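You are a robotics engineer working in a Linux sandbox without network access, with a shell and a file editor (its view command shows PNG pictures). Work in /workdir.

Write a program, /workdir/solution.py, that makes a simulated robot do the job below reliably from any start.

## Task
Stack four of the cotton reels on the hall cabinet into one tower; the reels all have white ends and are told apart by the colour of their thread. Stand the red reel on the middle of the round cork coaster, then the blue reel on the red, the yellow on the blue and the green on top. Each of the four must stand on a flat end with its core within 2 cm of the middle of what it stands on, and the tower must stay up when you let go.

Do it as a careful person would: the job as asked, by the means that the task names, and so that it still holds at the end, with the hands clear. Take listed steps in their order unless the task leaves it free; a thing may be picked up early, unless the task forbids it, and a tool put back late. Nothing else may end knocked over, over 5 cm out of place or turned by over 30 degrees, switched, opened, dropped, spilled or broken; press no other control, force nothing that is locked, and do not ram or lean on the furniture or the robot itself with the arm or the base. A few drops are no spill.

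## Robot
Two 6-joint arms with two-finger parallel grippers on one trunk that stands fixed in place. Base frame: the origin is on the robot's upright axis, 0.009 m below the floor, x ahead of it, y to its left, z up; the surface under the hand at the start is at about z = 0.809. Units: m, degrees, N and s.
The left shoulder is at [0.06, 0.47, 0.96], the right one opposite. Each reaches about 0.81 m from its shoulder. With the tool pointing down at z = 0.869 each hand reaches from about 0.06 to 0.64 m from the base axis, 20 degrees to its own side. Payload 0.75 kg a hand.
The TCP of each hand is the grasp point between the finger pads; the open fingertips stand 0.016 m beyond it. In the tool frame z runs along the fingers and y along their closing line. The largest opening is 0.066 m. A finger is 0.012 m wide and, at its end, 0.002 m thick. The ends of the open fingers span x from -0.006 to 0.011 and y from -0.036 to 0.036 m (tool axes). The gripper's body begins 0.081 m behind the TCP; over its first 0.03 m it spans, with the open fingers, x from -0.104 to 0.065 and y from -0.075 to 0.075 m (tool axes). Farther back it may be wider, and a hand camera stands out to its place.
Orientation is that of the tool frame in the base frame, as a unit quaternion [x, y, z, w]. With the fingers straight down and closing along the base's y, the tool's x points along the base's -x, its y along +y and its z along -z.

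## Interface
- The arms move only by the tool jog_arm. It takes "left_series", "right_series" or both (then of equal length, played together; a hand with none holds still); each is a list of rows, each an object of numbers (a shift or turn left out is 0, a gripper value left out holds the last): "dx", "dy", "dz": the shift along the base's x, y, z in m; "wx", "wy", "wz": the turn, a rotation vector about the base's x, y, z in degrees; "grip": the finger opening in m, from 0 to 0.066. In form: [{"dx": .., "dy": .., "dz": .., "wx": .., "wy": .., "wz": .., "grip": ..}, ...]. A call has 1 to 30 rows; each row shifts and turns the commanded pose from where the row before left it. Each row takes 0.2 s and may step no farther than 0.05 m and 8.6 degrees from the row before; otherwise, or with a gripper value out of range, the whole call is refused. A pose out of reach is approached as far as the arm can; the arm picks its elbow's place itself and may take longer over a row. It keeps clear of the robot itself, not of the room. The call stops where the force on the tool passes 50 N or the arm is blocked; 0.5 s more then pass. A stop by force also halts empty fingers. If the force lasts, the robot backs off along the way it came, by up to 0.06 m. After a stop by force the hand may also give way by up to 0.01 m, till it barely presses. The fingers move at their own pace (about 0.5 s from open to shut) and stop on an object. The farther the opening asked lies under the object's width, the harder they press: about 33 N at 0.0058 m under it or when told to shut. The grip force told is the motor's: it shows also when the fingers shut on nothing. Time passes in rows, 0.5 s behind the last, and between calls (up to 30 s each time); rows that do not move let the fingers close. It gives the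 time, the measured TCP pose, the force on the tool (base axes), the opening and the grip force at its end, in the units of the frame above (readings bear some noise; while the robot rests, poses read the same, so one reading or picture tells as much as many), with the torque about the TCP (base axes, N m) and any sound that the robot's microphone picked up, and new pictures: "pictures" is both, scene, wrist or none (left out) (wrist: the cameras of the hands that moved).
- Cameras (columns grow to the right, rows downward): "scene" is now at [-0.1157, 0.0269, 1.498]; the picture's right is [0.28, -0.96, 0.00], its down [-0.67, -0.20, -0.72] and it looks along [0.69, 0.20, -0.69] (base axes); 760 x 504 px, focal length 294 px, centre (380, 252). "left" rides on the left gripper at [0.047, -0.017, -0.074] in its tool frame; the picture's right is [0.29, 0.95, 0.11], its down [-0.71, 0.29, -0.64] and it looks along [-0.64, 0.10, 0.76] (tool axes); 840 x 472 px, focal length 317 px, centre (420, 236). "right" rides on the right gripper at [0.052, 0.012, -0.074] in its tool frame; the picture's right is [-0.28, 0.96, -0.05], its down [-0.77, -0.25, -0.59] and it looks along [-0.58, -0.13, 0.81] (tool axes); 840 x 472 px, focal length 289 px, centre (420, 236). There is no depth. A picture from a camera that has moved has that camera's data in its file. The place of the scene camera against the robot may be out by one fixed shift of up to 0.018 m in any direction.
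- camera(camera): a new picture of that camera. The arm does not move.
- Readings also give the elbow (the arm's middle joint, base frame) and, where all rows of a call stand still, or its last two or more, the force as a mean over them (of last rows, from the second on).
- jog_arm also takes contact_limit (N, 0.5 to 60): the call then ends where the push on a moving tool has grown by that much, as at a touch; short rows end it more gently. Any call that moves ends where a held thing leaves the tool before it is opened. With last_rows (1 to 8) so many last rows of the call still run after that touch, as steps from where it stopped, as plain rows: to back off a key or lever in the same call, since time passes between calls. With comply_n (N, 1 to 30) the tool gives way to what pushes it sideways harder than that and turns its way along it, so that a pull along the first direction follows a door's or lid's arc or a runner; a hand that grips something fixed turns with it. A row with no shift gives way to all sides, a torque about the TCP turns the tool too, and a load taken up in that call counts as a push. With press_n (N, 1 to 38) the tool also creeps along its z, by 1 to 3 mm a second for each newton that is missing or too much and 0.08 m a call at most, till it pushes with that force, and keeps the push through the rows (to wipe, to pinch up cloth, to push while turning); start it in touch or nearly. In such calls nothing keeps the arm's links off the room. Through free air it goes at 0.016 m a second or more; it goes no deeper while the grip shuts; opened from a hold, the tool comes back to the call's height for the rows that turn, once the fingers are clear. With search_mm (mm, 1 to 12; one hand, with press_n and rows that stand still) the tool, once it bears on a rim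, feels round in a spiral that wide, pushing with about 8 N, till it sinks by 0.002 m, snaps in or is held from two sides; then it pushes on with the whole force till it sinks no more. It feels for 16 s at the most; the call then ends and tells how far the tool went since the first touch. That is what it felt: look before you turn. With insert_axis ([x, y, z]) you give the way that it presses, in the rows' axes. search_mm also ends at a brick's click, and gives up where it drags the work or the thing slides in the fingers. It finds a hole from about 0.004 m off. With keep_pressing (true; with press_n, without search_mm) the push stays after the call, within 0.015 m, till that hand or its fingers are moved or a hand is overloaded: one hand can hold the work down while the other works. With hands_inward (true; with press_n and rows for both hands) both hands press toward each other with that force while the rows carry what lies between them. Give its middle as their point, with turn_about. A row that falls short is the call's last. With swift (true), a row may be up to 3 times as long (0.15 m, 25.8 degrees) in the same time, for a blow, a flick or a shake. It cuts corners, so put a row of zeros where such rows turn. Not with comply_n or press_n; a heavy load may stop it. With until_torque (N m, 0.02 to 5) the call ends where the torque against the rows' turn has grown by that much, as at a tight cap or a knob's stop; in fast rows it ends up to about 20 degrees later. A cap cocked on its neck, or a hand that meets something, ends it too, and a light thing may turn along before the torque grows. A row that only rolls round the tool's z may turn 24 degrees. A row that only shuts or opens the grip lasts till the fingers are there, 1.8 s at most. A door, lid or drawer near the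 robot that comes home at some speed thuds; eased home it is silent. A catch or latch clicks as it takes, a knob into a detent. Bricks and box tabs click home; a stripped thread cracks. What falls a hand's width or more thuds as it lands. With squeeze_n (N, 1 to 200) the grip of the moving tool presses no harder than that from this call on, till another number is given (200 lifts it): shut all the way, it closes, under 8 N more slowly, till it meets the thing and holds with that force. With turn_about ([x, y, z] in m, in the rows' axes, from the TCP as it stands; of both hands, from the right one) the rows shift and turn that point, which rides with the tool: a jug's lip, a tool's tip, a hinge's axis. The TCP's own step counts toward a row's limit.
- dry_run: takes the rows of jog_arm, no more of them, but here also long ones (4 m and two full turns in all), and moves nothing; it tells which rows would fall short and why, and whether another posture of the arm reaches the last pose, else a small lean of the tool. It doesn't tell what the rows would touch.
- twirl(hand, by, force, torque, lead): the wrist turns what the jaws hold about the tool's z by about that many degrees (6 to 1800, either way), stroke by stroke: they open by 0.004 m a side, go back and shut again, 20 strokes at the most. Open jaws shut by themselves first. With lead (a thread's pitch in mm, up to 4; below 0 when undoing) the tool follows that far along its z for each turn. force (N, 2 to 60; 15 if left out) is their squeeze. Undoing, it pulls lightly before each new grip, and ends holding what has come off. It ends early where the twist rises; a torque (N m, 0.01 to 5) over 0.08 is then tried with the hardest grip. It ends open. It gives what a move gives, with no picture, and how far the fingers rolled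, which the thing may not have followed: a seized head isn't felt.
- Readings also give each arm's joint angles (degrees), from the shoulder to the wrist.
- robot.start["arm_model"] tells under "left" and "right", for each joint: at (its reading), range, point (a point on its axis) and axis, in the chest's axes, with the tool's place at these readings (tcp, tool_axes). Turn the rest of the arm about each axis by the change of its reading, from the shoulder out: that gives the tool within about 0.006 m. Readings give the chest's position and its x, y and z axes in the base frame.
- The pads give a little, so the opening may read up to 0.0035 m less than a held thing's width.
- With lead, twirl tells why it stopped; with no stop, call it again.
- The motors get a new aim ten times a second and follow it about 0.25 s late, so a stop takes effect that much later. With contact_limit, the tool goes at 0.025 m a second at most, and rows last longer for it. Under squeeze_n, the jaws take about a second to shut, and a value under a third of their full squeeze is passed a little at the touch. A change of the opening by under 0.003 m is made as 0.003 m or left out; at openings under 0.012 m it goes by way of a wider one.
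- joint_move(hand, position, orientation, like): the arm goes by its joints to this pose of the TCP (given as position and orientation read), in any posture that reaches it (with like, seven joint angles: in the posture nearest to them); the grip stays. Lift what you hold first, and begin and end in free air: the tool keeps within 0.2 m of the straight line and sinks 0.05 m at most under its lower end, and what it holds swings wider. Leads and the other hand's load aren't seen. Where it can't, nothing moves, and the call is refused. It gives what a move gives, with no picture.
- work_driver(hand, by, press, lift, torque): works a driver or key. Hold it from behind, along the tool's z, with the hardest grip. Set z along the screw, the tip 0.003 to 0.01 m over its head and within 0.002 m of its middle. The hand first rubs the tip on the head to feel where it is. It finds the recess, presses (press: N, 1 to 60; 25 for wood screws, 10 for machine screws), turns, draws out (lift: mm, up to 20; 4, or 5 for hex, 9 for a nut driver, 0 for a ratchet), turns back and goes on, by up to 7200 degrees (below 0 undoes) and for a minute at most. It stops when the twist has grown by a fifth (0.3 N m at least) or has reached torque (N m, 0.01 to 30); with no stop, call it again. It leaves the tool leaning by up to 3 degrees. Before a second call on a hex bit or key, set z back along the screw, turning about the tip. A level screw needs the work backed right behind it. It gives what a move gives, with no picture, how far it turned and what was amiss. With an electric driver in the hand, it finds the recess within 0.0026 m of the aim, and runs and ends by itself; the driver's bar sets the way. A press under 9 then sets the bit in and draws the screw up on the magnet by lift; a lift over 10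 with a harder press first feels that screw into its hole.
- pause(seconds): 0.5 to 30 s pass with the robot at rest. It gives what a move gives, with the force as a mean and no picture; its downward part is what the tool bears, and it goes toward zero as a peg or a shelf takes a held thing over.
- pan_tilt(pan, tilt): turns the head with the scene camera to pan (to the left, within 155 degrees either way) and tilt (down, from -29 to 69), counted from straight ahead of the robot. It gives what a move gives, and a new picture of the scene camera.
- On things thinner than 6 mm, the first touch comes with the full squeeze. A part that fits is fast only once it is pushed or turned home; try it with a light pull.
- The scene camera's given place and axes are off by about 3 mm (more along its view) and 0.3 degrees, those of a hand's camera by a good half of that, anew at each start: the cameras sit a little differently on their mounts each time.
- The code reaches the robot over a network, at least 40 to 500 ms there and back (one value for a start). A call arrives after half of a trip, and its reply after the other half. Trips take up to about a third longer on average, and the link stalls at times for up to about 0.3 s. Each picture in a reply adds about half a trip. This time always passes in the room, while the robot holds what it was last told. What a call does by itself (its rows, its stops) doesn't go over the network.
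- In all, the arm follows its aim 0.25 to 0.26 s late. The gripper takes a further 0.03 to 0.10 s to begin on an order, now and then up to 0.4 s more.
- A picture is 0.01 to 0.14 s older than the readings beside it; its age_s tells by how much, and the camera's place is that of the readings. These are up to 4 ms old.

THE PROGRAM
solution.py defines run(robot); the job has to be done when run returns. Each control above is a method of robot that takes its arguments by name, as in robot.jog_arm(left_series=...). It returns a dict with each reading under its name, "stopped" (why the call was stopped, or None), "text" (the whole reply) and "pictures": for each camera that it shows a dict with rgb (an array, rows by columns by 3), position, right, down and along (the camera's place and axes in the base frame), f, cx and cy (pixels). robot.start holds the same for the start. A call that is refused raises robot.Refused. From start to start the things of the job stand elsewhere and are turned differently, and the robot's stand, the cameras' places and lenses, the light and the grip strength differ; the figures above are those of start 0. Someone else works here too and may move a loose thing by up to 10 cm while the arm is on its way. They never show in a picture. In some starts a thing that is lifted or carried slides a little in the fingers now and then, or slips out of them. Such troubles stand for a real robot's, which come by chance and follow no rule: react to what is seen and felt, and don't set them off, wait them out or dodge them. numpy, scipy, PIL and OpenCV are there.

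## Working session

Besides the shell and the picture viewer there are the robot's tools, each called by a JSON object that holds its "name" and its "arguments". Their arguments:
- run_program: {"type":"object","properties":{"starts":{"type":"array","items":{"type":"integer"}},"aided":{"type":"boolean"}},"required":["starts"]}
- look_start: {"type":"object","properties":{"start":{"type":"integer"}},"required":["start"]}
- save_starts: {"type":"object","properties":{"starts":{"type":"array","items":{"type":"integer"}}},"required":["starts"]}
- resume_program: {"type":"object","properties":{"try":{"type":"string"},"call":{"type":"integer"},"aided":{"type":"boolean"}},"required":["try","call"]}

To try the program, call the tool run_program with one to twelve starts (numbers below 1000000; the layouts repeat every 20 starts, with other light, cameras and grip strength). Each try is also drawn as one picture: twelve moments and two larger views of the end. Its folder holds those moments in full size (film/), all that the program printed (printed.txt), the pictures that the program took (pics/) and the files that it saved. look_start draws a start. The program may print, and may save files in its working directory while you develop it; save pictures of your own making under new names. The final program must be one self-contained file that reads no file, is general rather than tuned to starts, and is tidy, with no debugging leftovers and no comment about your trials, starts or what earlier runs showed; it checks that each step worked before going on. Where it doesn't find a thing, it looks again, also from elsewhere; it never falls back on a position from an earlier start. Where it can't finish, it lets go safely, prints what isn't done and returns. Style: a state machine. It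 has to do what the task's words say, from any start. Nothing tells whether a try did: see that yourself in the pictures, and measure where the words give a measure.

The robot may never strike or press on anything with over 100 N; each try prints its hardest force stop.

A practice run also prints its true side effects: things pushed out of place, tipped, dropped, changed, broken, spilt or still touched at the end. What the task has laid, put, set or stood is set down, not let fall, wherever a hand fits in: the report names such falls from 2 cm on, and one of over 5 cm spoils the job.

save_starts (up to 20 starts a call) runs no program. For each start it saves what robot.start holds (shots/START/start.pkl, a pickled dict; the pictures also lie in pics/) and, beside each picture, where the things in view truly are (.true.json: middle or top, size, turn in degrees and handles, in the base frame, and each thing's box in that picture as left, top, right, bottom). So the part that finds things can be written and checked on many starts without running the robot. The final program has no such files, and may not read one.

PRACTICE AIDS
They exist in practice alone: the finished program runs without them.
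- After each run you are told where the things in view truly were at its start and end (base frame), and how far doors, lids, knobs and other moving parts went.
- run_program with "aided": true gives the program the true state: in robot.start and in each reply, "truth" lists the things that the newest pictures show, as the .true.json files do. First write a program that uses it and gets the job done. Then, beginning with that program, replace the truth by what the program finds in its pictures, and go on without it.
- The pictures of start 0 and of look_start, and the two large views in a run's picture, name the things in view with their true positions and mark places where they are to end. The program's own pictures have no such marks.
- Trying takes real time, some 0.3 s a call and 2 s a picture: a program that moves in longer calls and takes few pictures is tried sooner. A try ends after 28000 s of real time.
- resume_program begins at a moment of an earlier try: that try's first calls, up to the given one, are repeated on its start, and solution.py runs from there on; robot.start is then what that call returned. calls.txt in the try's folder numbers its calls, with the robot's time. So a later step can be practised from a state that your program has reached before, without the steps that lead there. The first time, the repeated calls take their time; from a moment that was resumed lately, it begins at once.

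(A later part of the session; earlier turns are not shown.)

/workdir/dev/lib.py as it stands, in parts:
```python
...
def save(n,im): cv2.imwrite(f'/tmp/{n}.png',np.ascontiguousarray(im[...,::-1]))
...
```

```bash
cd /workdir && sed -n 900,1415p solution.py
```

```text
            goals.insert(0, (self.tower_top(), True))
        for goal in goals:
            plan = self.cheapest([Plan(*grasp, *goal) for grasp in grasps])
            if plan is not None:
                return plan
        return None if upright else self.plan_shift(arms)

    def plan_shift(self, arms):
        """Move a lying reel to where, and turn it so that, it can be stood up."""
        lies = []
        for arm in arms:
            spots = self.free_spots((2 * Map.MIDDLE + arm.shoulder) / 3)
            for spot, by in product(spots, range(0, 180, 15)):
                axis = turn(UP * by) @ self.reel.axis
                reel = Reel(self.reel.colour, spot + END_RADIUS * UP, axis)
                grasp = best_of(grasp for _, grasp in self.grasps([arm], reel))
                if grasp is not None:
                    lies += [(grasp.cost, spot, by), (grasp.cost, spot, by + 180)]
        lies = sorted(lies, key=lambda lie: lie[0])[:80]
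        return self.cheapest([
            Plan(arm, grasp, spot, False, False, bearing(grasp.axes[:, 1]) - 90 + by, cost)
            for arm, grasp in self.grasps(arms, self.reel, stand=False) for cost, spot, by in lies])

    def travel_heights(self, start, end):
        """Heights of the TCP over both ends of a straight path that clears all things near it."""
        shares, points = np.linspace(0, 1, 21), np.concatenate([self.solid, self.tall])
        distances = norm(flat(points - (start + shares[:, None, None] * (end - start))))
        lower = np.clip(distances - 0.08, 0, None)      # the gripper widens only higher up
        tops = np.where(distances < 0.14, points[:, 2] - lower, 0)
        least = tops.max(1, initial=ROUGH_HEIGHT + COASTER_THICKNESS) + 0.055
        last = max(least.max(), end[2] + 0.012)
        return np.max((least - shares * last)[:-1] / (1 - shares[:-1])), last


def grasp_point(reel, axes):
    """Where the TCP goes: high enough for the fingertips to stay off the ground."""
    return reel.centre + GRASP_RISE * (UP if reel.upright else axes[:, 2] / axes[2, 2])


def depth_below(axis):
    """How far a reel with this axis reaches below its centre."""
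    return HALF * abs(axis[2]) + END_RADIUS * norm(axis[:2])


# ---------------------------------------------------------------- the state machine

class State(Enum):
    SURVEY = auto()     # map the top with the scene camera, choose the next reel
    SEARCH = auto()     # something is missing: look from elsewhere
    PLAN = auto()       # choose the hand, the grasp and the goal
    MAKE_ROOM = auto()  # there is no way to the reel: see if the tower is to blame
    SIGHT = auto()      # find the reel with the hand camera
    GRASP = auto()      # close in on it and shut the fingers
    LIFT = auto()
    CARRY = auto()      # bring it over its goal and find that with the hand camera
    REFIND = auto()     # the goal is not where it was: map again, reel in hand
    STACK = auto()      # lower it by sight onto the coaster or the tower
    PUT_DOWN = auto()   # or lower it onto a free spot
    RELEASE = auto()
    CHECK = auto()      # see that it stands as it should
    WITHDRAW = auto()   # rise straight up, clear of it
    RECOVER = auto()
    GIVE_UP = auto()
    DONE = auto()


class Job:
    """Each state is a method of the same name that returns the next state."""

    # Head pan and tilt, and how far aside the hands wait, for repeated surveys.
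    LOOKS = ((0, 48, 0.73), (12, 54, 0.85), (-12, 42, 0.45))
    MAX_SETBACKS, MAX_STEPS = 22, 450

    def __init__(self, robot):
        self.robot = robot
        self.arms = [Arm(robot, side) for side in HANDS]
        self.stacked = 0        # reels that were set on the tower and seen to stand there
        self.looks = self.refinds = 0
        self.doubted = []       # reels of the map that a hand camera did not confirm
        self.shunned = []       # tool poses at which a step did not work
        self.hemmed_in = None   # colour of a reel to get out from beside the tower first
        self.map = self.planner = self.move = self.drop = None
        self.reel = None        # the reel being moved, on the map
        self.seen = None        # the same reel as the hand camera last saw it
        self.held = None        # the same reel in the tool frame
        self.held_up = None     # the direction in the tool frame that was up at the grasp
        self.rest = None        # the point on which it is to rest, in the arm's frame

    def run(self):
        state, steps, setbacks = State.SURVEY, 0, 0
        while state is not State.DONE:
            steps += 1
            if steps > self.MAX_STEPS or setbacks > self.MAX_SETBACKS:
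                state = State.GIVE_UP
            try:
                state = getattr(self, state.name.lower())()
            except (Setback, self.robot.Refused) as trouble:
                print(f"{state.name}: {trouble}")
                setbacks += 1
                state = State.DONE if state is State.GIVE_UP else State.RECOVER

    # ---- looking and deciding

    def survey(self):
        pan, tilt, aside = self.LOOKS[self.looks]
        for arm in sorted(self.arms, key=lambda a: a is not self.arm):
            arm.park(aside)
        self.draw_map(pan, tilt)
        if len(self.map.tower) < self.stacked or self.missing():
            return State.SEARCH
        return self.choose_reel()

    def draw_map(self, pan, tilt):
        picture = self.robot.pan_tilt(pan=pan, tilt=tilt)["pictures"]["scene"]
        self.map = Map(View(picture, far=True), lambda reel: self.doubts_about(reel) < 2)

    def doubts_about(self, reel):
        return sum(r.colour == reel.colour and norm(r.centre - reel.centre) < 0.012
                   for r in self.doubted)

    def missing(self):
        """The name of a thing that is needed now but is not on the map."""
        if self.map.coaster is None:
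            return "coaster"
        count = len(self.map.tower)
        if count <= self.stacked and count < len(ORDER) and ORDER[count] not in self.map.loose:
            return ORDER[count]
        return None

    def search(self):
        self.looks = (self.looks + 1) % len(self.LOOKS)
        if self.looks:
            return State.SURVEY
        for arm in self.arms:
            if self.missing():
                self.sweep(arm)
        if self.missing():
            print(f"Could not find: {self.missing()}")
            return State.GIVE_UP
        return self.choose_reel()

    def sweep(self, arm):
        """Pass a hand camera over the top until nothing is missing."""
        self.arm = arm
        for x, aside in ((0.38, 0.6), (0.26, 0.3), (0.38, 0.3), (0.38, 0.0), (0.26, 0.0)):
            place = np.array([x, aside * arm.shoulder[1], ROUGH_HEIGHT + COASTER_THICKNESS])
            arm.go(place + 0.2 * UP, tool_axes(0, 10), look=True)
            if self.missing() == "coaster":
                coaster = find_coaster(arm.view, place + [0.06, 0, 0] + level_grid(0.1, 0.005))
                if coaster is not None:
                    self.map.find_tower(self.map.view, coaster - arm.offset)
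            else:
                anywhere = Reel(self.missing(), Map.MIDDLE + HALF * UP + arm.offset, UP)
                reel = search_reel(arm.view, anywhere, 0.6)
                if reel is not None and reel.score > GOOD_FIT and reel.sharpness > WHOLE_OUTLINE:
                    self.map.loose[reel.colour] = reel.moved(-arm.offset)
            if not self.missing():
                break
        arm.park()

    def choose_reel(self):
        """The next reel in the order, unless another one is in its way."""
        self.looks = 0
        tower = self.map.tower
        self.stacked = min(self.stacked, len(tower))
        if self.stacked == len(ORDER):
            print("Done: the tower stands on the coaster, " + ", ".join(ORDER) + ".")
            return State.DONE
        in_the_way = [reel for reel in self.map.loose.values()
                      if norm(flat(reel.centre - self.map.coaster)) < 0.04]
        if len(tower) > self.stacked:
            self.reel = tower[-1]
        elif in_the_way and not tower:
            self.reel = in_the_way[-1]
        elif self.hemmed_in in self.map.loose:
            self.reel = self.map.loose[self.hemmed_in]
        else:
            self.reel = self.map.loose[ORDER[self.stacked]]
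        return State.PLAN

    def make_planner(self, storeys=len(ORDER)):
        reels = self.map.tower[:storeys] + list(self.map.loose.values())
        others = [reel for reel in reels if reel.colour != self.reel.colour]
        self.planner = Planner(self.map, self.reel, others, self.stacked, self.shunned)

    def plan(self):
        self.make_planner()
        is_next = self.reel.colour == ORDER[self.stacked] and self.hemmed_in not in self.map.loose
        self.move = self.planner.plan(self.arms, is_next)
        if self.move is None:
            return State.MAKE_ROOM
        if self.move.arm is not self.arm:
            self.arm.park()
            self.arm = self.move.arm
        return State.SIGHT

    def make_room(self):
        """Take the tower down as far as it keeps the hands from the reel."""
        for storeys in reversed(range(self.stacked if self.reel.colour in self.map.loose else 0)):
            self.make_planner(storeys)
            if self.planner.plan(self.arms, False) is not None:
                self.stacked, self.hemmed_in = storeys, self.reel.colour
                return State.SURVEY
        self.hemmed_in = None
        self.doubted.append(self.reel)
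        raise Setback(f"no clear way to move the {self.reel.colour} reel")

    def travel(self, position, axes):
        """Go over whatever is in the way, come down to a pose and take a picture there."""
        arm = self.arm
        if norm(flat(position - arm.position)) > 0.02 or angle(arm.axes[:, 1], axes[:, 1]) > 8:
            offset = arm.offset if arm.calibrated else 0.02 * UP
            first, last = self.planner.travel_heights(arm.position - offset, position - offset)
            arm.rise_to(first + offset[2])
            arm.go(flat(position) + (last + offset[2]) * UP, axes,
                   speed=0.15 if self.held is None else 0.1)
        arm.go(position, axes, speed=0.06, look=True)
        if norm(position + arm.into_reach(position, axes) - arm.position) > 0.035:
            raise Setback(f"the {arm.side} hand did not get where it was sent")

    # ---- picking up

    def sight(self):
        arm, grasp = self.arm, self.move.grasp
        if abs(arm.opening - grasp.opening) > 0.004:
            arm.grip(grasp.opening)
        expected = self.reel.moved(arm.offset)
        for lookout in LOOKOUTS:
            self.travel(grasp.position + arm.offset + grasp.axes @ lookout, grasp.axes)
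            seen = search_reel(arm.view, expected, 0.12)
            if seen is not None and seen.score > max(1.15 * FAIR_FIT, JOINT_FIT - self.reel.score):
                break
        else:
            self.doubted.append(self.reel)
            raise Setback(f"the {self.reel.colour} reel is not where the map has it")
        self.seen = arm.level_on(seen)
        drift = self.seen.centre - expected.centre
        if norm(drift) > (0.02 if arm.calibrated else 0.032) and not self.doubts_about(self.reel):
            self.doubted.append(self.reel)
            raise Setback(f"the {self.reel.colour} reel has moved")
        arm.offset, arm.calibrated = arm.offset + drift, True
        turned = abs(self.seen.axis @ self.reel.axis) < np.cos(np.radians(10))
        self.reel = self.seen.moved(-arm.offset)
        return State.PLAN if turned or norm(drift) > 0.012 else State.GRASP

    def grasp(self):
        arm, axes = self.arm, self.move.grasp.axes
        for back in (0.055, 0.025, 0.008):
            miss = grasp_point(self.seen, axes) - back * axes[:, 2] - arm.position
            arm.go(arm.position + miss, axes if back > 0.01 else None, speed=0.05, look=True)
            self.see_standing(level=back > 0.04)
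        for attempt in range(5):
            miss = grasp_point(self.seen, axes) - arm.position
            if norm(flat(miss)) < 0.002 + 0.0007 * attempt and -0.002 < miss[2] < 0.004:
                break
            arm.nudge(miss, look=True)
            self.see_standing()
        else:
            raise Setback(f"the fingers did not come round the {self.reel.colour} reel")
        arm.offset[2] = self.seen.centre[2] - self.reel.centre[2]
        self.held = self.seen.moved(-arm.position).moved(0, arm.axes.T)
        by_ends = abs(self.held.axis[1]) > 0.7      # the closing fingers will square it up
        self.held.axis = unit(self.held.axis * ([0, 1, 0] if by_ends else [1, 0, 1]))
        self.held_up, self.refinds = UP @ arm.axes, 0
        arm.grip(0.0)
        self.check_grip()
        return State.LIFT

    def see_standing(self, level=False):
        """Follow the reel that the hand is closing in on."""
        view = self.arm.view
        if abs(unit(self.seen.centre - view.place) @ self.seen.axis) > 0.93:
            return      # seen end on, it shows no thread
        reel = fit_reel(view, self.seen, 0.004, 2 if self.seen.upright else 5)
        if reel.score < max(FAIR_FIT, 0.6 * self.seen.score):
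            reel = search_reel(view, self.seen, 0.012)
        if reel is None or norm(reel.centre - self.seen.centre) > 0.012:
            raise Setback(f"the {self.reel.colour} reel is no longer seen where it was")
        self.seen = self.arm.level_on(reel) if level else reel

    def holds(self):
        return 1.4 * THREAD_RADIUS < self.arm.opening < 1.45 * REEL_HEIGHT

    def check_grip(self):
        if not self.holds():
            raise Setback(f"the {self.reel.colour} reel is not in the fingers")

    def see_held(self):
        """Measure anew how the reel sits in the fingers, for it may have slid."""
        self.check_grip()
        arm = self.arm
        reel = track_held_reel(arm.view, self.held.moved(arm.position, arm.axes), arm.axes[:, 1])
        if reel.score < 0.75 * FAIR_FIT:
            raise Setback(f"the {reel.colour} reel cannot be made out in the fingers")
        self.held = reel.moved(-arm.position).moved(0, arm.axes.T)
        self.seen = reel

    def lift(self):
        self.arm.rise_to(self.arm.position[2] + 0.045, look=True)
        self.see_held()
        return State.CARRY

    # ---- setting down

    def held_top(self):
        """The direction in the tool frame that is to point up when the reel is set down."""
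        return self.held.axis if self.move.stand else self.held_up

    def over_rest(self, gap, axes):
        """The place of the TCP at which the held reel hangs this far over its rest."""
        height = gap + depth_below(axes @ self.held.axis)
        return self.rest + height * UP - axes @ self.held.centre

    def righted(self, axes):
        """The tool axes nearest to these at which the held reel is upright."""
        axis = axes @ self.held.axis
        return turn_between(axis * np.sign(axis[2]), UP) @ axes

    def carry(self):
        arm, move = self.arm, self.move
        self.drop = self.planner.release(move, self.held.centre, self.held_top(), slack=5)
        if self.drop is None:
            raise Setback(f"the {self.reel.colour} reel sits badly in the fingers")
        self.rest = move.goal + arm.offset
        if not move.to_tower:
            self.travel(self.over_rest(0.03, self.drop.axes), self.drop.axes)
            return State.PUT_DOWN
        axes = self.righted(self.drop.axes)
        gap = np.interp(angle(axes[:, 2], -UP), (28, 50), (0.006, -0.004))  # keeps the rest in view
        self.travel(self.over_rest(gap, axes) - 0.055 * axes[:, 2], axes)
        within = 0.05 if self.refinds else 0.028
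        if not self.seek_rest(within):      # look again, from one side and past the held reel
            axes = tool_axes(bearing(axes[:, 1]) - 90, 33)
            self.travel(self.rest - axes @ [0, np.copysign(0.055, arm.camera[1]), 0.09], axes)
            if not self.seek_rest(within):
                return State.REFIND
        if norm(self.rest - move.goal - arm.offset) > 0.028:
            arm.offset = self.rest - move.goal
            return State.CARRY
        return State.STACK

    def seek_rest(self, within):
        """Search for the coaster or the tower's top; False if it is not there."""
        self.see_held()
        arm = self.arm
        view, rest = arm.view.without(self.seen), None
        if self.stacked:
            support = search_reel(view, self.support(), within)
            if support is not None and angle(support.axis, UP) < 12:
                rest = arm.level_on(support).centre + HALF * UP
        else:
            layers = [level_grid(within, 0.005) + height * UP for height in (-0.008, 0, 0.008)]
            rest = find_coaster(view, self.rest + np.concatenate(layers))
        if rest is None:
            return False
        # The distance is the picture's weak point: the expected height has a say in it.
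        sight, higher = rest - arm.view.place, np.clip((self.rest - rest)[2] / 2, -0.0015, 0.0015)
        self.rest = rest + sight * higher / sight[2]
        return True

    def support(self):
        return Reel(ORDER[self.stacked - 1], self.rest - HALF * UP, UP)

    def see_rest(self):
        """Follow the coaster or the tower's top under the reel; False if it is not seen."""
        view = self.arm.view.without(self.seen)
        self.rest = flat(self.rest) + UP * min(self.rest[2], self.seen.centre[2] - HALF)
        if self.stacked:
            support = fit_reel(view, self.support(), 0.003, 1, known=UP)
            rest = support.centre + HALF * UP if support.score > 0.75 * FAIR_FIT else None
        else:
            rest = find_coaster(view, self.rest + level_grid(0.01, 0.005))
        if rest is None or norm(rest - self.rest) > 0.012:
            return False
        self.rest = rest
        return True

    def refind(self):
        arm, old_goal = self.arm, self.move.goal
        self.refinds += 1
        if self.refinds > 3:
            raise Setback("the hand camera does not find the place for the reel")
        away = unit(flat(arm.shoulder - old_goal)) * (0.14 + 0.06 * self.refinds)
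        self.travel(old_goal + away + 0.075 * UP + arm.offset, tool_axes(arm.heading(old_goal), 5))
        self.draw_map(*self.LOOKS[self.refinds - 1][:2])
        self.map.clutter = self.planner.clutter     # the new picture has the arm in it
        if self.map.coaster is None or len(self.map.tower) < self.stacked:
            return State.REFIND
        self.make_planner()
        self.move.goal = self.planner.tower_top()
        return State.CARRY

    def stack(self):
        arm = self.arm
        for attempt in range(4):
            if attempt:
                arm.rise_to(self.over_rest(0.035, arm.axes)[2])
            axes = self.righted(arm.axes)
            arm.go(self.over_rest(0.022, axes), axes, speed=0.04, look=True)
            borne = min(arm.lead, -0.004) - 0.007   # a lead that free air does not give
            for step in range(10):
                self.see_held()
                if not self.see_rest() and not self.seek_rest(0.02):
                    return State.REFIND
                miss = self.over_rest(0, arm.axes) - arm.position
                gap, aside = -miss[2], norm(flat(miss))
                if angle(self.righted(arm.axes)[:, 2], arm.axes[:, 2]) > 5 + attempt:
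                    break
                down = gap < 0.001 or arm.lead < borne
                if gap < 0.0045 and aside < (0.003 if down else 0.002) + 0.0002 * (step + attempt):
                    if not down:
                        self.touch_down(gap, 0.001 if self.stacked else 0.002)
                    if self.sits_well():
                        return State.RELEASE
                    break
                if down:
                    self.rest = self.rest + UP * np.clip(gap / 2, 0, 0.003)
                    break
                sink = min(0.55 * gap, gap - 0.003 - 0.5 * aside)
                arm.nudge(flat(miss) - max(sink, 0.0005 if gap > 0.003 else 0) * UP, look=True)
        raise Setback(f"the {self.reel.colour} reel could not be lined up")

    def touch_down(self, gap, doubt):
        """Lower by a gap that is known within some doubt; stop where the hand is borne."""
        arm, start, asked = self.arm, self.arm.position[2], 0.0
        step = max(gap - doubt, 0.001)
        while step > 0.0004:
            arm.nudge(-step * UP, speed=0.012)
            asked += step
            sunk = start - arm.position[2]
            if asked - sunk > (0.003 if sunk > gap - 2 * doubt else 0.009):
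                return
            step = min(gap + doubt - sunk, 0.002)

    def sits_well(self):
        self.arm.look()
        self.see_held()
        if not self.see_rest():
            return False
        miss = self.over_rest(0, self.arm.axes) - self.arm.position
        return norm(flat(miss)) < (0.0045 if self.stacked else 0.008) and miss[2] > -0.004

    def put_down(self):
        self.check_grip()
        self.arm.go(self.over_rest(0.012, self.arm.axes), speed=0.04)
        self.touch_down(self.arm.position[2] - self.over_rest(0, self.arm.axes)[2], 0.009)
        if self.reel.colour == self.hemmed_in:
            self.hemmed_in = None
        return State.RELEASE

    def release(self):
        arm = self.arm
        arm.nudge(np.zeros(3), lead=max(arm.lead, 0.008))   # else the hand sinks as it opens
        arm.grip(REEL_HEIGHT + 0.008)
        self.held = None
        arm.grip(self.drop.opening)
        if arm.opening < REEL_HEIGHT + 0.008:
            raise Setback("the fingers did not open")
        return State.CHECK if self.move.to_tower else State.WITHDRAW

    def check(self):
        arm, colour = self.arm, self.reel.colour
        arm.look()
        self.seen = fit_reel(arm.view, Reel(colour, self.rest + HALF * UP, UP), 0.004, 2)
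        self.rest = flat(self.rest) + UP * (self.seen.centre[2] - HALF)
        if self.seen.score < FAIR_FIT:
            raise Setback(f"the {colour} reel does not stand where it was set")
        self.see_rest()
        aside = norm(flat(self.seen.centre - self.rest))
        if aside > (0.007 if self.stacked else 0.011):
            raise Setback(f"the {colour} reel stands {1000 * aside:.0f} mm off the middle")
        print(f"The {colour} reel stands, {1000 * aside:.0f} mm from the middle.")
        self.stacked += 1
        self.doubted = [reel for reel in self.doubted if reel.colour != colour]
        return State.WITHDRAW

    def withdraw(self):
        self.arm.rise_to(self.arm.position[2] + 0.035)
        return State.SURVEY

    # ---- when things go wrong

    def recover(self):
        """Get clear. A reel that is still in the fingers goes down on a free spot."""
        arm = self.arm
        arm.look()
        self.shunned.append((arm.position - arm.offset, arm.axes))
        if self.held is None or not self.holds():
            self.held = None
            if arm.opening > REEL_HEIGHT:
                arm.grip(max(arm.opening, NARROW + 0.008))
            return State.WITHDRAW
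        spots = self.planner.free_spots(arm.position - arm.offset)
        for stand, spot in product((True, False), spots):
            self.move = Plan(arm, self.move.grasp, spot, False, stand)
            if self.planner.release(self.move, self.held.centre, self.held_top()) is not None:
                return State.CARRY
        return State.GIVE_UP

    def give_up(self):
        print("Not done: not stacked are " + ", ".join(ORDER[self.stacked:]) + ".")
        arm = self.arm
        if self.held is not None and self.holds():      # back to where it came from
            axes = self.move.grasp.axes
            self.rest = self.reel.centre - depth_below(self.reel.axis) * UP + arm.offset
            self.travel(self.over_rest(0.012, axes), axes)
            self.touch_down(0.012, 0.009)
            arm.grip(self.move.grasp.opening)
        for arm in sorted(self.arms, key=lambda a: a is not self.arm):
            arm.park()
        return State.DONE


def run(robot):
    Job(robot).run()
```

{"name": "run_program", "arguments": {"starts": [61240,150361,272482,394603,416724,538845,650966,773087,895208,917329]}}

```text
start 61240: the program ran to its end; ended at 248 s after 108 calls; force stops 0; side effects: none; picture: runs/027_start61240/film.png
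truly, at the start (base frame, m): cotton reel middle [0.319, -0.101, 0.824], turned -83.0 degrees; coaster middle [0.417, 0.073, 0.812], turned 86.0 degrees; cotton reel middle [0.373, -0.043, 0.824], turned 151.0 degrees; cotton reel middle [0.293, 0.155, 0.824], turned -167.0 degrees; cotton reel middle [0.52, 0.189, 0.824], turned -76.0 degrees; cotton reel middle [0.352, 0.298, 0.824], turned 86.0 degrees; key bowl middle [0.403, -0.278, 0.824], turned 83.0 degrees; meter key middle [0.411, 0.405, 0.818], turned 66.0 degrees; glue stick middle [0.554, 0.382, 0.857], turned 92.0 degrees; top hall cabinet drawer middle [0.361, 0.077, 0.644], slid to 0.0 (shut 0.0, open 0.208)
truly, at the end (base frame, m): cotton reel middle [0.418, 0.07, 0.829], turned -94.0 degrees; coaster middle [0.417, 0.073, 0.811], turned 86.0 degrees; cotton reel middle [0.42, 0.067, 0.859], turned 163.0 degrees; cotton reel middle [0.417, 0.069, 0.889], turned 153.0 degrees; cotton reel middle [0.413, 0.073, 0.919], turned -109.0 degrees; cotton reel middle [0.352, 0.298, 0.824], turned 86.0 degrees; meter key middle [0.411, 0.405, 0.818], turned 66.0 degrees; key bowl middle [0.403, -0.278, 0.824], turned 83.0 degrees; glue stick middle [0.554, 0.382, 0.857], turned 92.0 degrees; room thermostat dial middle [0.531, -0.384, 1.339], turned to 60.0 degrees (shut 0.0, open 240.0)
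truly, parts that move: top hall cabinet drawer slides from 0 (shut) to 208 (open) mm: 0 at the start, 0 to 0 on the way, 0 at the end; room thermostat dial turns from 0 (shut) to 240 (open) degrees: 60 at the start, 60 to 60 on the way, 60 at the end; right hall cabinet door turns from 0 (shut) to 108 (open) degrees: 0 at the start, 0 to 0 on the way, 0 at the end
The red reel stands, 4 mm from the middle.
The blue reel stands, 4 mm from the middle.
The yellow reel stands, 5 mm from the middle.
The green reel stands, 6 mm from the middle.
Done: the tower stands on the coaster, red, blue, yellow, green.

start 150361: the program ran to its end; ended at 243 s after 121 calls; force stops 0; side effects: none; picture: runs/027_start150361/film.png
truly, at the start (base frame, m): cotton reel middle [0.272, -0.057, 0.812], turned -106.0 degrees; coaster middle [0.395, 0.087, 0.8], turned 93.0 degrees; cotton reel middle [0.466, 0.005, 0.812], turned -106.0 degrees; cotton reel middle [0.279, 0.213, 0.812], turned 137.0 degrees; cotton reel middle [0.423, 0.259, 0.812], turned 139.0 degrees; key bowl middle [0.431, -0.223, 0.812], turned 76.0 degrees; cotton reel middle [0.307, 0.303, 0.812], turned 93.0 degrees; meter key middle [0.352, 0.439, 0.806], turned 71.0 degrees; top hall cabinet drawer middle [0.34, 0.085, 0.633], slid to 0.0 (shut 0.0, open 0.208)
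truly, at the end (base frame, m): cotton reel middle [0.396, 0.088, 0.818], turned -85.0 degrees; coaster middle [0.396, 0.087, 0.8], turned 93.0 degrees; cotton reel middle [0.395, 0.089, 0.848], turned -121.0 degrees; cotton reel middle [0.397, 0.087, 0.878], turned 71.0 degrees; cotton reel middle [0.397, 0.087, 0.908], turned 135.0 degrees; cotton reel middle [0.307, 0.303, 0.812], turned 93.0 degrees; meter key middle [0.352, 0.439, 0.806], turned 71.0 degrees; key bowl middle [0.431, -0.223, 0.812], turned 76.0 degrees; room thermostat dial middle [0.56, -0.355, 1.327], turned to 60.0 degrees (shut 0.0, open 240.0)
truly, parts that move: top hall cabinet drawer slides from 0 (shut) to 208 (open) mm: 0 at the start, 0 to 0 on the way, 0 at the end; room thermostat dial turns from 0 (shut) to 240 (open) degrees: 60 at the start, 60 to 60 on the way, 60 at the end; right hall cabinet door turns from 0 (shut) to 108 (open) degrees: 0 at the start, 0 to 0 on the way, 0 at the end; left hall cabinet door turns from 0 (shut) to 108 (open) degrees: 0 at the start, 0 to 0 on the way, 0 at the end
The red reel stands, 0 mm from the middle.
The blue reel stands, 1 mm from the middle.
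The yellow reel stands, 3 mm from the middle.
The green reel stands, 1 mm from the middle.
Done: the tower stands on the coaster, red, blue, yellow, green.

start 272482: the program ran to its end; ended at 270 s after 115 calls; force stops 0; side effects: none; picture: runs/027_start272482/film.png
truly, at the start (base frame, m): cotton reel middle [0.394, -0.134, 0.821], turned -154.0 degrees; coaster middle [0.423, 0.05, 0.809], turned -87.0 degrees; cotton reel middle [0.537, -0.016, 0.821], turned -119.0 degrees; cotton reel middle [0.304, 0.139, 0.821], turned -111.0 degrees; cotton reel middle [0.462, 0.204, 0.821], turned -126.0 degrees; cotton reel middle [0.365, 0.272, 0.821], turned 88.0 degrees; meter key middle [0.4, 0.375, 0.815], turned 96.0 degrees; ball sleeve middle [0.553, 0.388, 0.874], turned 23.0 degrees; key bowl middle [0.455, -0.307, 0.821], turned 131.0 degrees; top hall cabinet drawer middle [0.379, 0.051, 0.642], slid to 0.0 (shut 0.0, open 0.208)
truly, at the end (base frame, m): cotton reel middle [0.424, 0.053, 0.827], turned -145.0 degrees; coaster middle [0.423, 0.05, 0.809], turned -87.0 degrees; cotton reel middle [0.426, 0.053, 0.857], turned -108.0 degrees; cotton reel middle [0.425, 0.054, 0.887], turned -120.0 degrees; cotton reel middle [0.424, 0.056, 0.917], turned -143.0 degrees; cotton reel middle [0.365, 0.272, 0.821], turned 88.0 degrees; meter key middle [0.4, 0.375, 0.815], turned 96.0 degrees; ball sleeve middle [0.553, 0.388, 0.874], turned 23.0 degrees; key bowl middle [0.455, -0.307, 0.821], turned 131.0 degrees; room thermostat dial middle [0.559, -0.407, 1.336], turned to 60.0 degrees (shut 0.0, open 240.0)
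truly, parts that move: top hall cabinet drawer slides from 0 (shut) to 208 (open) mm: 0 at the start, 0 to 0 on the way, 0 at the end; room thermostat dial turns from 0 (shut) to 240 (open) degrees: 60 at the start, 60 to 60 on the way, 60 at the end; right hall cabinet door turns from 0 (shut) to 108 (open) degrees: 0 at the start, 0 to 0 on the way, 0 at the end
The red reel stands, 4 mm from the middle.
The blue reel stands, 3 mm from the middle.
The yellow reel stands, 2 mm from the middle.
The green reel stands, 1 mm from the middle.
Done: the tower stands on the coaster, red, blue, yellow, green.

start 394603: the program ran to its end; ended at 230 s after 114 calls; force stops 0; side effects: none; picture: runs/027_start394603/film.png
truly, at the start (base frame, m): cotton reel middle [0.366, -0.099, 0.806], turned -74.0 degrees; coaster middle [0.48, 0.088, 0.794], turned 121.0 degrees; cotton reel middle [0.37, 0.042, 0.806], turned 63.0 degrees; cotton reel middle [0.327, 0.209, 0.806], turned -85.0 degrees; cotton reel middle [0.456, 0.229, 0.806], turned -1.0 degrees; jar lid middle [0.461, 0.531, 0.882], turned 53.0 degrees; cotton reel middle [0.318, 0.297, 0.806], turned 93.0 degrees; preserve jar middle [0.461, 0.531, 0.833], turned 53.0 degrees; meter key middle [0.27, 0.443, 0.8], turned 73.0 degrees; key bowl middle [0.433, -0.272, 0.806], turned 104.0 degrees
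truly, at the end (base frame, m): cotton reel middle [0.484, 0.086, 0.812], turned -55.0 degrees; coaster middle [0.48, 0.088, 0.794], turned 121.0 degrees; cotton reel middle [0.486, 0.086, 0.842], turned 76.0 degrees; cotton reel middle [0.487, 0.084, 0.872], turned -35.0 degrees; cotton reel middle [0.491, 0.081, 0.902], turned -11.0 degrees; cotton reel middle [0.318, 0.297, 0.806], turned 93.0 degrees; jar lid middle [0.461, 0.531, 0.882], turned 53.0 degrees; key bowl middle [0.433, -0.272, 0.806], turned 104.0 degrees; meter key middle [0.27, 0.443, 0.8], turned 73.0 degrees; preserve jar middle [0.461, 0.531, 0.833], turned 53.0 degrees; room thermostat dial middle [0.568, -0.363, 1.321], turned to 60.0 degrees (shut 0.0, open 240.0)
truly, parts that move: room thermostat dial turns from 0 (shut) to 240 (open) degrees: 60 at the start, 60 to 60 on the way, 60 at the end; top hall cabinet drawer slides from 0 (shut) to 208 (open) mm: 0 at the start, 0 to 0 on the way, 0 at the end; right hall cabinet door turns from 0 (shut) to 108 (open) degrees: 0 at the start, 0 to 0 on the way, 0 at the end; middle hall cabinet drawer slides from 0 (shut) to 208 (open) mm: 0 at the start, 0 to 0 on the way, 0 at the end
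The red reel stands, 3 mm from the middle.
The blue reel stands, 4 mm from the middle.
The yellow reel stands, 4 mm from the middle.
The green reel stands, 5 mm from the middle.
Done: the tower stands on the coaster, red, blue, yellow, green.

start 416724: the program ran to its end; ended at 259 s after 113 calls; force stops 0; side effects: none; picture: runs/027_start416724/film.png
truly, at the start (base frame, m): cotton reel middle [0.328, -0.138, 0.823], turned 12.0 degrees; coaster middle [0.447, 0.031, 0.811], turned -38.0 degrees; cotton reel middle [0.46, -0.084, 0.823], turned 87.0 degrees; cotton reel middle [0.338, 0.148, 0.823], turned 42.0 degrees; cotton reel middle [0.418, 0.191, 0.823], turned -9.0 degrees; cotton reel middle [0.327, 0.254, 0.823], turned 87.0 degrees; meter key middle [0.295, 0.337, 0.817], turned 106.0 degrees; key bowl middle [0.382, -0.307, 0.823], turned 63.0 degrees; jar lid middle [0.512, 0.467, 0.899], turned 11.0 degrees; preserve jar middle [0.512, 0.467, 0.85], turned 11.0 degrees; top hall cabinet drawer middle [0.338, 0.033, 0.643], slid to 0.0 (shut 0.0, open 0.208)
truly, at the end (base frame, m): cotton reel middle [0.448, 0.033, 0.829], turned 14.0 degrees; coaster middle [0.447, 0.031, 0.811], turned -38.0 degrees; cotton reel middle [0.446, 0.031, 0.859], turned 96.0 degrees; cotton reel middle [0.445, 0.032, 0.889], turned 56.0 degrees; cotton reel middle [0.444, 0.033, 0.919], turned -21.0 degrees; cotton reel middle [0.327, 0.254, 0.823], turned 87.0 degrees; meter key middle [0.295, 0.337, 0.817], turned 106.0 degrees; key bowl middle [0.382, -0.307, 0.823], turned 63.0 degrees; jar lid middle [0.512, 0.467, 0.899], turned 11.0 degrees; preserve jar middle [0.512, 0.467, 0.85], turned 11.0 degrees; room thermostat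 dial middle [0.513, -0.426, 1.338], turned to 60.0 degrees (shut 0.0, open 240.0)
truly, parts that move: top hall cabinet drawer slides from 0 (shut) to 208 (open) mm: 0 at the start, 0 to 0 on the way, 0 at the end; room thermostat dial turns from 0 (shut) to 240 (open) degrees: 60 at the start, 60 to 60 on the way, 60 at the end; right hall cabinet door turns from 0 (shut) to 108 (open) degrees: 0 at the start, 0 to 0 on the way, 0 at the end
The red reel stands, 3 mm from the middle.
The blue reel stands, 1 mm from the middle.
The yellow reel stands, 1 mm from the middle.
The green reel stands, 0 mm from the middle.
Done: the tower stands on the coaster, red, blue, yellow, green.

start 538845: the program ran to its end; ended at 238 s after 112 calls; force stops 0; side effects: none; picture: runs/027_start538845/film.png
truly, at the start (base frame, m): cotton reel middle [0.314, -0.131, 0.823], turned -166.0 degrees; coaster middle [0.488, 0.017, 0.811], turned -143.0 degrees; cotton reel middle [0.4, -0.102, 0.823], turned 142.0 degrees; cotton reel middle [0.352, 0.147, 0.823], turned -6.0 degrees; cotton reel middle [0.412, 0.174, 0.823], turned 44.0 degrees; key bowl middle [0.406, -0.255, 0.823], turned 122.0 degrees; cotton reel middle [0.358, 0.239, 0.823], turned 89.0 degrees; meter key middle [0.428, 0.35, 0.817], turned 123.0 degrees; top hall cabinet drawer middle [0.376, 0.019, 0.643], slid to 0.0 (shut 0.0, open 0.208); room thermostat dial middle [0.563, -0.436, 1.338], turned to 60.0 degrees (shut 0.0, open 240.0); glue stick middle [0.5, 0.441, 0.856], turned -124.0 degrees
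truly, at the end (base frame, m): cotton reel middle [0.487, 0.018, 0.829], turned -147.0 degrees; coaster middle [0.488, 0.017, 0.811], turned -143.0 degrees; cotton reel middle [0.489, 0.015, 0.859], turned 154.0 degrees; cotton reel middle [0.487, 0.018, 0.889], turned -34.0 degrees; cotton reel middle [0.486, 0.019, 0.919], turned 52.0 degrees; cotton reel middle [0.358, 0.239, 0.823], turned 89.0 degrees; meter key middle [0.428, 0.35, 0.817], turned 123.0 degrees; key bowl middle [0.406, -0.255, 0.823], turned 122.0 degrees; glue stick middle [0.5, 0.441, 0.856], turned -124.0 degrees; room thermostat dial middle [0.563, -0.436, 1.338], turned to 60.0 degrees (shut 0.0, open 240.0)
truly, parts that move: top hall cabinet drawer slides from 0 (shut) to 208 (open) mm: 0 at the start, 0 to 0 on the way, 0 at the end; room thermostat dial turns from 0 (shut) to 240 (open) degrees: 60 at the start, 60 to 60 on the way, 60 at the end; right hall cabinet door turns from 0 (shut) to 108 (open) degrees: 0 at the start, 0 to 0 on the way, 0 at the end
The red reel stands, 1 mm from the middle.
The blue reel stands, 4 mm from the middle.
The yellow reel stands, 2 mm from the middle.
The green reel stands, 1 mm from the middle.
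Done: the tower stands on the coaster, red, blue, yellow, green.

start 650966: the program ran to its end; ended at 241 s after 109 calls; force stops 0; side effects: none; picture: runs/027_start650966/film.png
truly, at the start (base frame, m): cotton reel middle [0.368, -0.173, 0.818], turned -137.0 degrees; coaster middle [0.411, 0.0, 0.806], turned -88.0 degrees; cotton reel middle [0.433, -0.12, 0.818], turned -135.0 degrees; cotton reel middle [0.252, 0.059, 0.818], turned 129.0 degrees; cotton reel middle [0.447, 0.164, 0.818], turned -153.0 degrees; key bowl middle [0.363, -0.295, 0.818], turned 86.0 degrees; cotton reel middle [0.307, 0.225, 0.818], turned 89.0 degrees; top hall cabinet drawer middle [0.327, 0.005, 0.638], slid to 0.0 (shut 0.0, open 0.208); meter key middle [0.329, 0.373, 0.812], turned 142.0 degrees
truly, at the end (base frame, m): cotton reel middle [0.411, 0.0, 0.824], turned -172.0 degrees; coaster middle [0.411, 0.0, 0.806], turned -88.0 degrees; cotton reel middle [0.41, 0.0, 0.854], turned -125.0 degrees; cotton reel middle [0.409, 0.0, 0.884], turned 111.0 degrees; cotton reel middle [0.406, 0.002, 0.914], turned -169.0 degrees; meter key middle [0.329, 0.373, 0.812], turned 142.0 degrees; cotton reel middle [0.307, 0.225, 0.818], turned 89.0 degrees; key bowl middle [0.363, -0.295, 0.818], turned 86.0 degrees; room thermostat dial middle [0.519, -0.447, 1.333], turned to 60.0 degrees (shut 0.0, open 240.0)
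truly, parts that move: top hall cabinet drawer slides from 0 (shut) to 208 (open) mm: 0 at the start, 0 to 0 on the way, 0 at the end; room thermostat dial turns from 0 (shut) to 240 (open) degrees: 60 at the start, 60 to 60 on the way, 60 at the end; right hall cabinet door turns from 0 (shut) to 108 (open) degrees: 0 at the start, 0 to 0 on the way, 0 at the end; middle hall cabinet drawer slides from 0 (shut) to 208 (open) mm: 0 at the start, 0 to 0 on the way, 0 at the end
The red reel stands, 0 mm from the middle.
The blue reel stands, 1 mm from the middle.
The yellow reel stands, 1 mm from the middle.
The green reel stands, 5 mm from the middle.
Done: the tower stands on the coaster, red, blue, yellow, green.

start 773087: the program ran to its end; ended at 292 s after 112 calls; force stops 0; side effects: none; picture: runs/027_start773087/film.png
truly, at the start (base frame, m): cotton reel middle [0.384, -0.11, 0.817], turned -85.0 degrees; coaster middle [0.476, 0.043, 0.805], turned -39.0 degrees; cotton reel middle [0.514, -0.062, 0.817], turned 87.0 degrees; cotton reel middle [0.352, 0.095, 0.817], turned 96.0 degrees; cotton reel middle [0.533, 0.172, 0.817], turned 36.0 degrees; cotton reel middle [0.37, 0.263, 0.817], turned 90.0 degrees; key bowl middle [0.412, -0.262, 0.817], turned 76.0 degrees; meter key middle [0.333, 0.409, 0.811], turned 110.0 degrees
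truly, at the end (base frame, m): cotton reel middle [0.482, 0.041, 0.823], turned -70.0 degrees; coaster middle [0.476, 0.043, 0.805], turned -39.0 degrees; cotton reel middle [0.482, 0.043, 0.853], turned 95.0 degrees; cotton reel middle [0.481, 0.043, 0.883], turned 104.0 degrees; cotton reel middle [0.479, 0.042, 0.913], turned 23.0 degrees; cotton reel middle [0.37, 0.263, 0.817], turned 90.0 degrees; meter key middle [0.333, 0.409, 0.811], turned 110.0 degrees; paperback middle [0.534, 0.446, 0.882], turned 55.0 degrees; key bowl middle [0.412, -0.262, 0.817], turned 76.0 degrees; room thermostat dial middle [0.589, -0.407, 1.332], turned to 60.0 degrees (shut 0.0, open 240.0)
truly, parts that move: room thermostat dial turns from 0 (shut) to 240 (open) degrees: 60 at the start, 60 to 60 on the way, 60 at the end; top hall cabinet drawer slides from 0 (shut) to 208 (open) mm: 0 at the start, 0 to 0 on the way, 0 at the end; right hall cabinet door turns from 0 (shut) to 108 (open) degrees: 0 at the start, 0 to 0 on the way, 0 at the end; middle hall cabinet drawer slides from 0 (shut) to 208 (open) mm: 0 at the start, 0 to 0 on the way, 0 at the end
The red reel stands, 6 mm from the middle.
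The blue reel stands, 2 mm from the middle.
The yellow reel stands, 1 mm from the middle.
The green reel stands, 1 mm from the middle.
Done: the tower stands on the coaster, red, blue, yellow, green.

start 895208: the program ran to its end; ended at 248 s after 113 calls; force stops 0; side effects: none; picture: runs/027_start895208/film.png
truly, at the start (base frame, m): cotton reel middle [0.262, -0.085, 0.824], turned -177.0 degrees; coaster middle [0.471, 0.039, 0.811], turned -37.0 degrees; cotton reel middle [0.369, -0.08, 0.824], turned 128.0 degrees; cotton reel middle [0.366, 0.192, 0.824], turned 80.0 degrees; cotton reel middle [0.468, 0.215, 0.824], turned -124.0 degrees; key bowl middle [0.399, -0.287, 0.823], turned 68.0 degrees; cotton reel middle [0.35, 0.283, 0.824], turned 84.0 degrees; meter key middle [0.307, 0.357, 0.817], turned 81.0 degrees; top hall cabinet drawer middle [0.351, 0.062, 0.644], slid to 0.0 (shut 0.0, open 0.208)
truly, at the end (base frame, m): cotton reel middle [0.473, 0.035, 0.829], turned -153.0 degrees; coaster middle [0.471, 0.039, 0.811], turned -37.0 degrees; cotton reel middle [0.474, 0.034, 0.859], turned 144.0 degrees; cotton reel middle [0.474, 0.035, 0.889], turned 107.0 degrees; cotton reel middle [0.473, 0.037, 0.919], turned -137.0 degrees; cotton reel middle [0.35, 0.283, 0.824], turned 84.0 degrees; meter key middle [0.307, 0.357, 0.817], turned 81.0 degrees; key bowl middle [0.399, -0.287, 0.823], turned 68.0 degrees; room thermostat dial middle [0.503, -0.406, 1.338], turned to 60.0 degrees (shut 0.0, open 240.0)
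truly, parts that move: top hall cabinet drawer slides from 0 (shut) to 208 (open) mm: 0 at the start, 0 to 0 on the way, 0 at the end; room thermostat dial turns from 0 (shut) to 240 (open) degrees: 60 at the start, 60 to 60 on the way, 60 at the end; right hall cabinet door turns from 0 (shut) to 108 (open) degrees: 0 at the start, 0 to 0 on the way, 0 at the end
The red reel stands, 4 mm from the middle.
The blue reel stands, 3 mm from the middle.
The yellow reel stands, 2 mm from the middle.
The green reel stands, 1 mm from the middle.
Done: the tower stands on the coaster, red, blue, yellow, green.

start 917329: the program ran to its end; ended at 259 s after 118 calls; force stops 0; side effects: none; picture: runs/027_start917329/film.png
truly, at the start (base frame, m): cotton reel middle [0.342, -0.1, 0.811], turned 114.0 degrees; coaster middle [0.452, 0.074, 0.799], turned 98.0 degrees; cotton reel middle [0.486, -0.066, 0.811], turned 179.0 degrees; cotton reel middle [0.322, 0.205, 0.811], turned 58.0 degrees; cotton reel middle [0.508, 0.228, 0.811], turned -125.0 degrees; cotton reel middle [0.305, 0.295, 0.811], turned 91.0 degrees; meter key middle [0.297, 0.361, 0.805], turned 85.0 degrees; key bowl middle [0.403, -0.275, 0.811], turned 85.0 degrees; jar lid middle [0.455, 0.512, 0.887], turned 177.0 degrees; preserve jar middle [0.455, 0.512, 0.838], turned 177.0 degrees; top hall cabinet drawer middle [0.331, 0.075, 0.631], slid to 0.0 (shut 0.0, open 0.208)
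truly, at the end (base frame, m): cotton reel middle [0.453, 0.073, 0.817], turned 133.0 degrees; coaster middle [0.452, 0.074, 0.799], turned 98.0 degrees; cotton reel middle [0.452, 0.073, 0.847], turned -169.0 degrees; cotton reel middle [0.45, 0.074, 0.877], turned 101.0 degrees; cotton reel middle [0.449, 0.074, 0.907], turned -174.0 degrees; cotton reel middle [0.305, 0.295, 0.811], turned 91.0 degrees; meter key middle [0.297, 0.361, 0.805], turned 85.0 degrees; jar lid middle [0.455, 0.512, 0.887], turned 177.0 degrees; key bowl middle [0.403, -0.275, 0.811], turned 85.0 degrees; preserve jar middle [0.455, 0.512, 0.838], turned 177.0 degrees; room thermostat dial middle [0.537, -0.371, 1.326], turned to 60.0 degrees (shut 0.0, open 240.0)
truly, parts that move: top hall cabinet drawer slides from 0 (shut) to 208 (open) mm: 0 at the start, 0 to 0 on the way, 0 at the end; room thermostat dial turns from 0 (shut) to 240 (open) degrees: 60 at the start, 60 to 60 on the way, 60 at the end; right hall cabinet door turns from 0 (shut) to 108 (open) degrees: 0 at the start, 0 to 0 on the way, 0 at the end
The red reel stands, 2 mm from the middle.
The blue reel stands, 1 mm from the middle.
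The yellow reel stands, 2 mm from the middle.
SIGHT: the green reel has moved
The green reel stands, 1 mm from the middle.
Done: the tower stands on the coaster, red, blue, yellow, green.
```

```bash
cd /workdir && ls runs/027_start917329/pics | tail -40 && cat runs/027_start917329/calls.txt | tail -40 | cut -c1-200 && cat runs/027_start917329/pics/$(ls runs/027_start917329/pics | grep json | tail -1)
```

```text
101_left.json
101_left.png
106_scene.json
106_scene.png
108_left.json
108_left.png
109_left.json
109_left.png
115_scene.json
115_scene.png
117_left.json
117_left.png
118_left.json
118_left.png
119_left.json
119_left.png
121_left.json
121_left.png
122_left.json
122_left.png
123_left.json
123_left.png
125_left.json
125_left.png
129_left.json
129_left.png
130_left.json
130_left.png
131_left.json
131_left.png
133_left.json
133_left.png
134_left.json
134_left.png
138_left.json
138_left.png
143_left.json
143_left.png
147_scene.json
147_scene.png
79 176.3 s jog_arm
80 178.2 s jog_arm
81 180.7 s jog_arm
82 181.9 s pan_tilt
83 186.1 s jog_arm
84 187.8 s jog_arm
85 189.1 s jog_arm
86 190.5 s jog_arm
87 192.1 s jog_arm
88 193.9 s jog_arm
89 197.0 s jog_arm
90 198.2 s pan_tilt
91 202.4 s jog_arm
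92 204.1 s jog_arm
93 206.8 s jog_arm
94 209.8 s jog_arm
95 212.0 s jog_arm
96 214.0 s jog_arm
97 216.0 s jog_arm
98 218.6 s jog_arm
99 220.7 s jog_arm
100 224.0 s jog_arm
101 227.1 s jog_arm
102 228.9 s jog_arm
103 234.2 s jog_arm
104 236.4 s jog_arm
105 238.5 s jog_arm
106 240.5 s jog_arm
107 242.4 s jog_arm
108 243.5 s jog_arm
109 244.6 s jog_arm
110 245.5 s jog_arm
111 247.3 s jog_arm
112 248.8 s jog_arm
113 250.3 s jog_arm
114 251.2 s jog_arm
115 253.2 s jog_arm
116 254.9 s jog_arm
117 257.8 s jog_arm
118 258.9 s pan_tilt
{"position": [-0.1161, 0.0, 1.4915], "right": [0.0004, -1.0, 0.0], "down": [-0.7429, -0.0003, -0.6694], "along": [0.6694, 0.0002, -0.7429], "f": 364.2, "cx": 380.0, "cy": 252.0, "age_s": 0.085}
```

```bash
cd /workdir && cat > dev/final_sheet.py <<'EOF'
import glob, os
from PIL import Image, ImageDraw
runs = sorted(glob.glob('runs/026_*')) + sorted(glob.glob('runs/027_*'))
W, H = 336, 189
sheet = Image.new('RGB', (5*W, 4*H))
for i, r in enumerate(runs):
    pics = sorted(p for p in glob.glob(r + '/pics/*') if not p.endswith('.json') and 'scene' not in p)
    im = Image.open(pics[-1]).convert('RGB').resize((W, H), Image.LANCZOS)
    ImageDraw.Draw(im).text((3, 3), os.path.basename(r), fill=(255, 0, 255))
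    sheet.paste(im, ((i % 5)*W, (i//5)*H))
sheet.save('dev/final_sheet_wrist.png')
EOF
python3 dev/final_sheet.py
```

```text
(no output)
```

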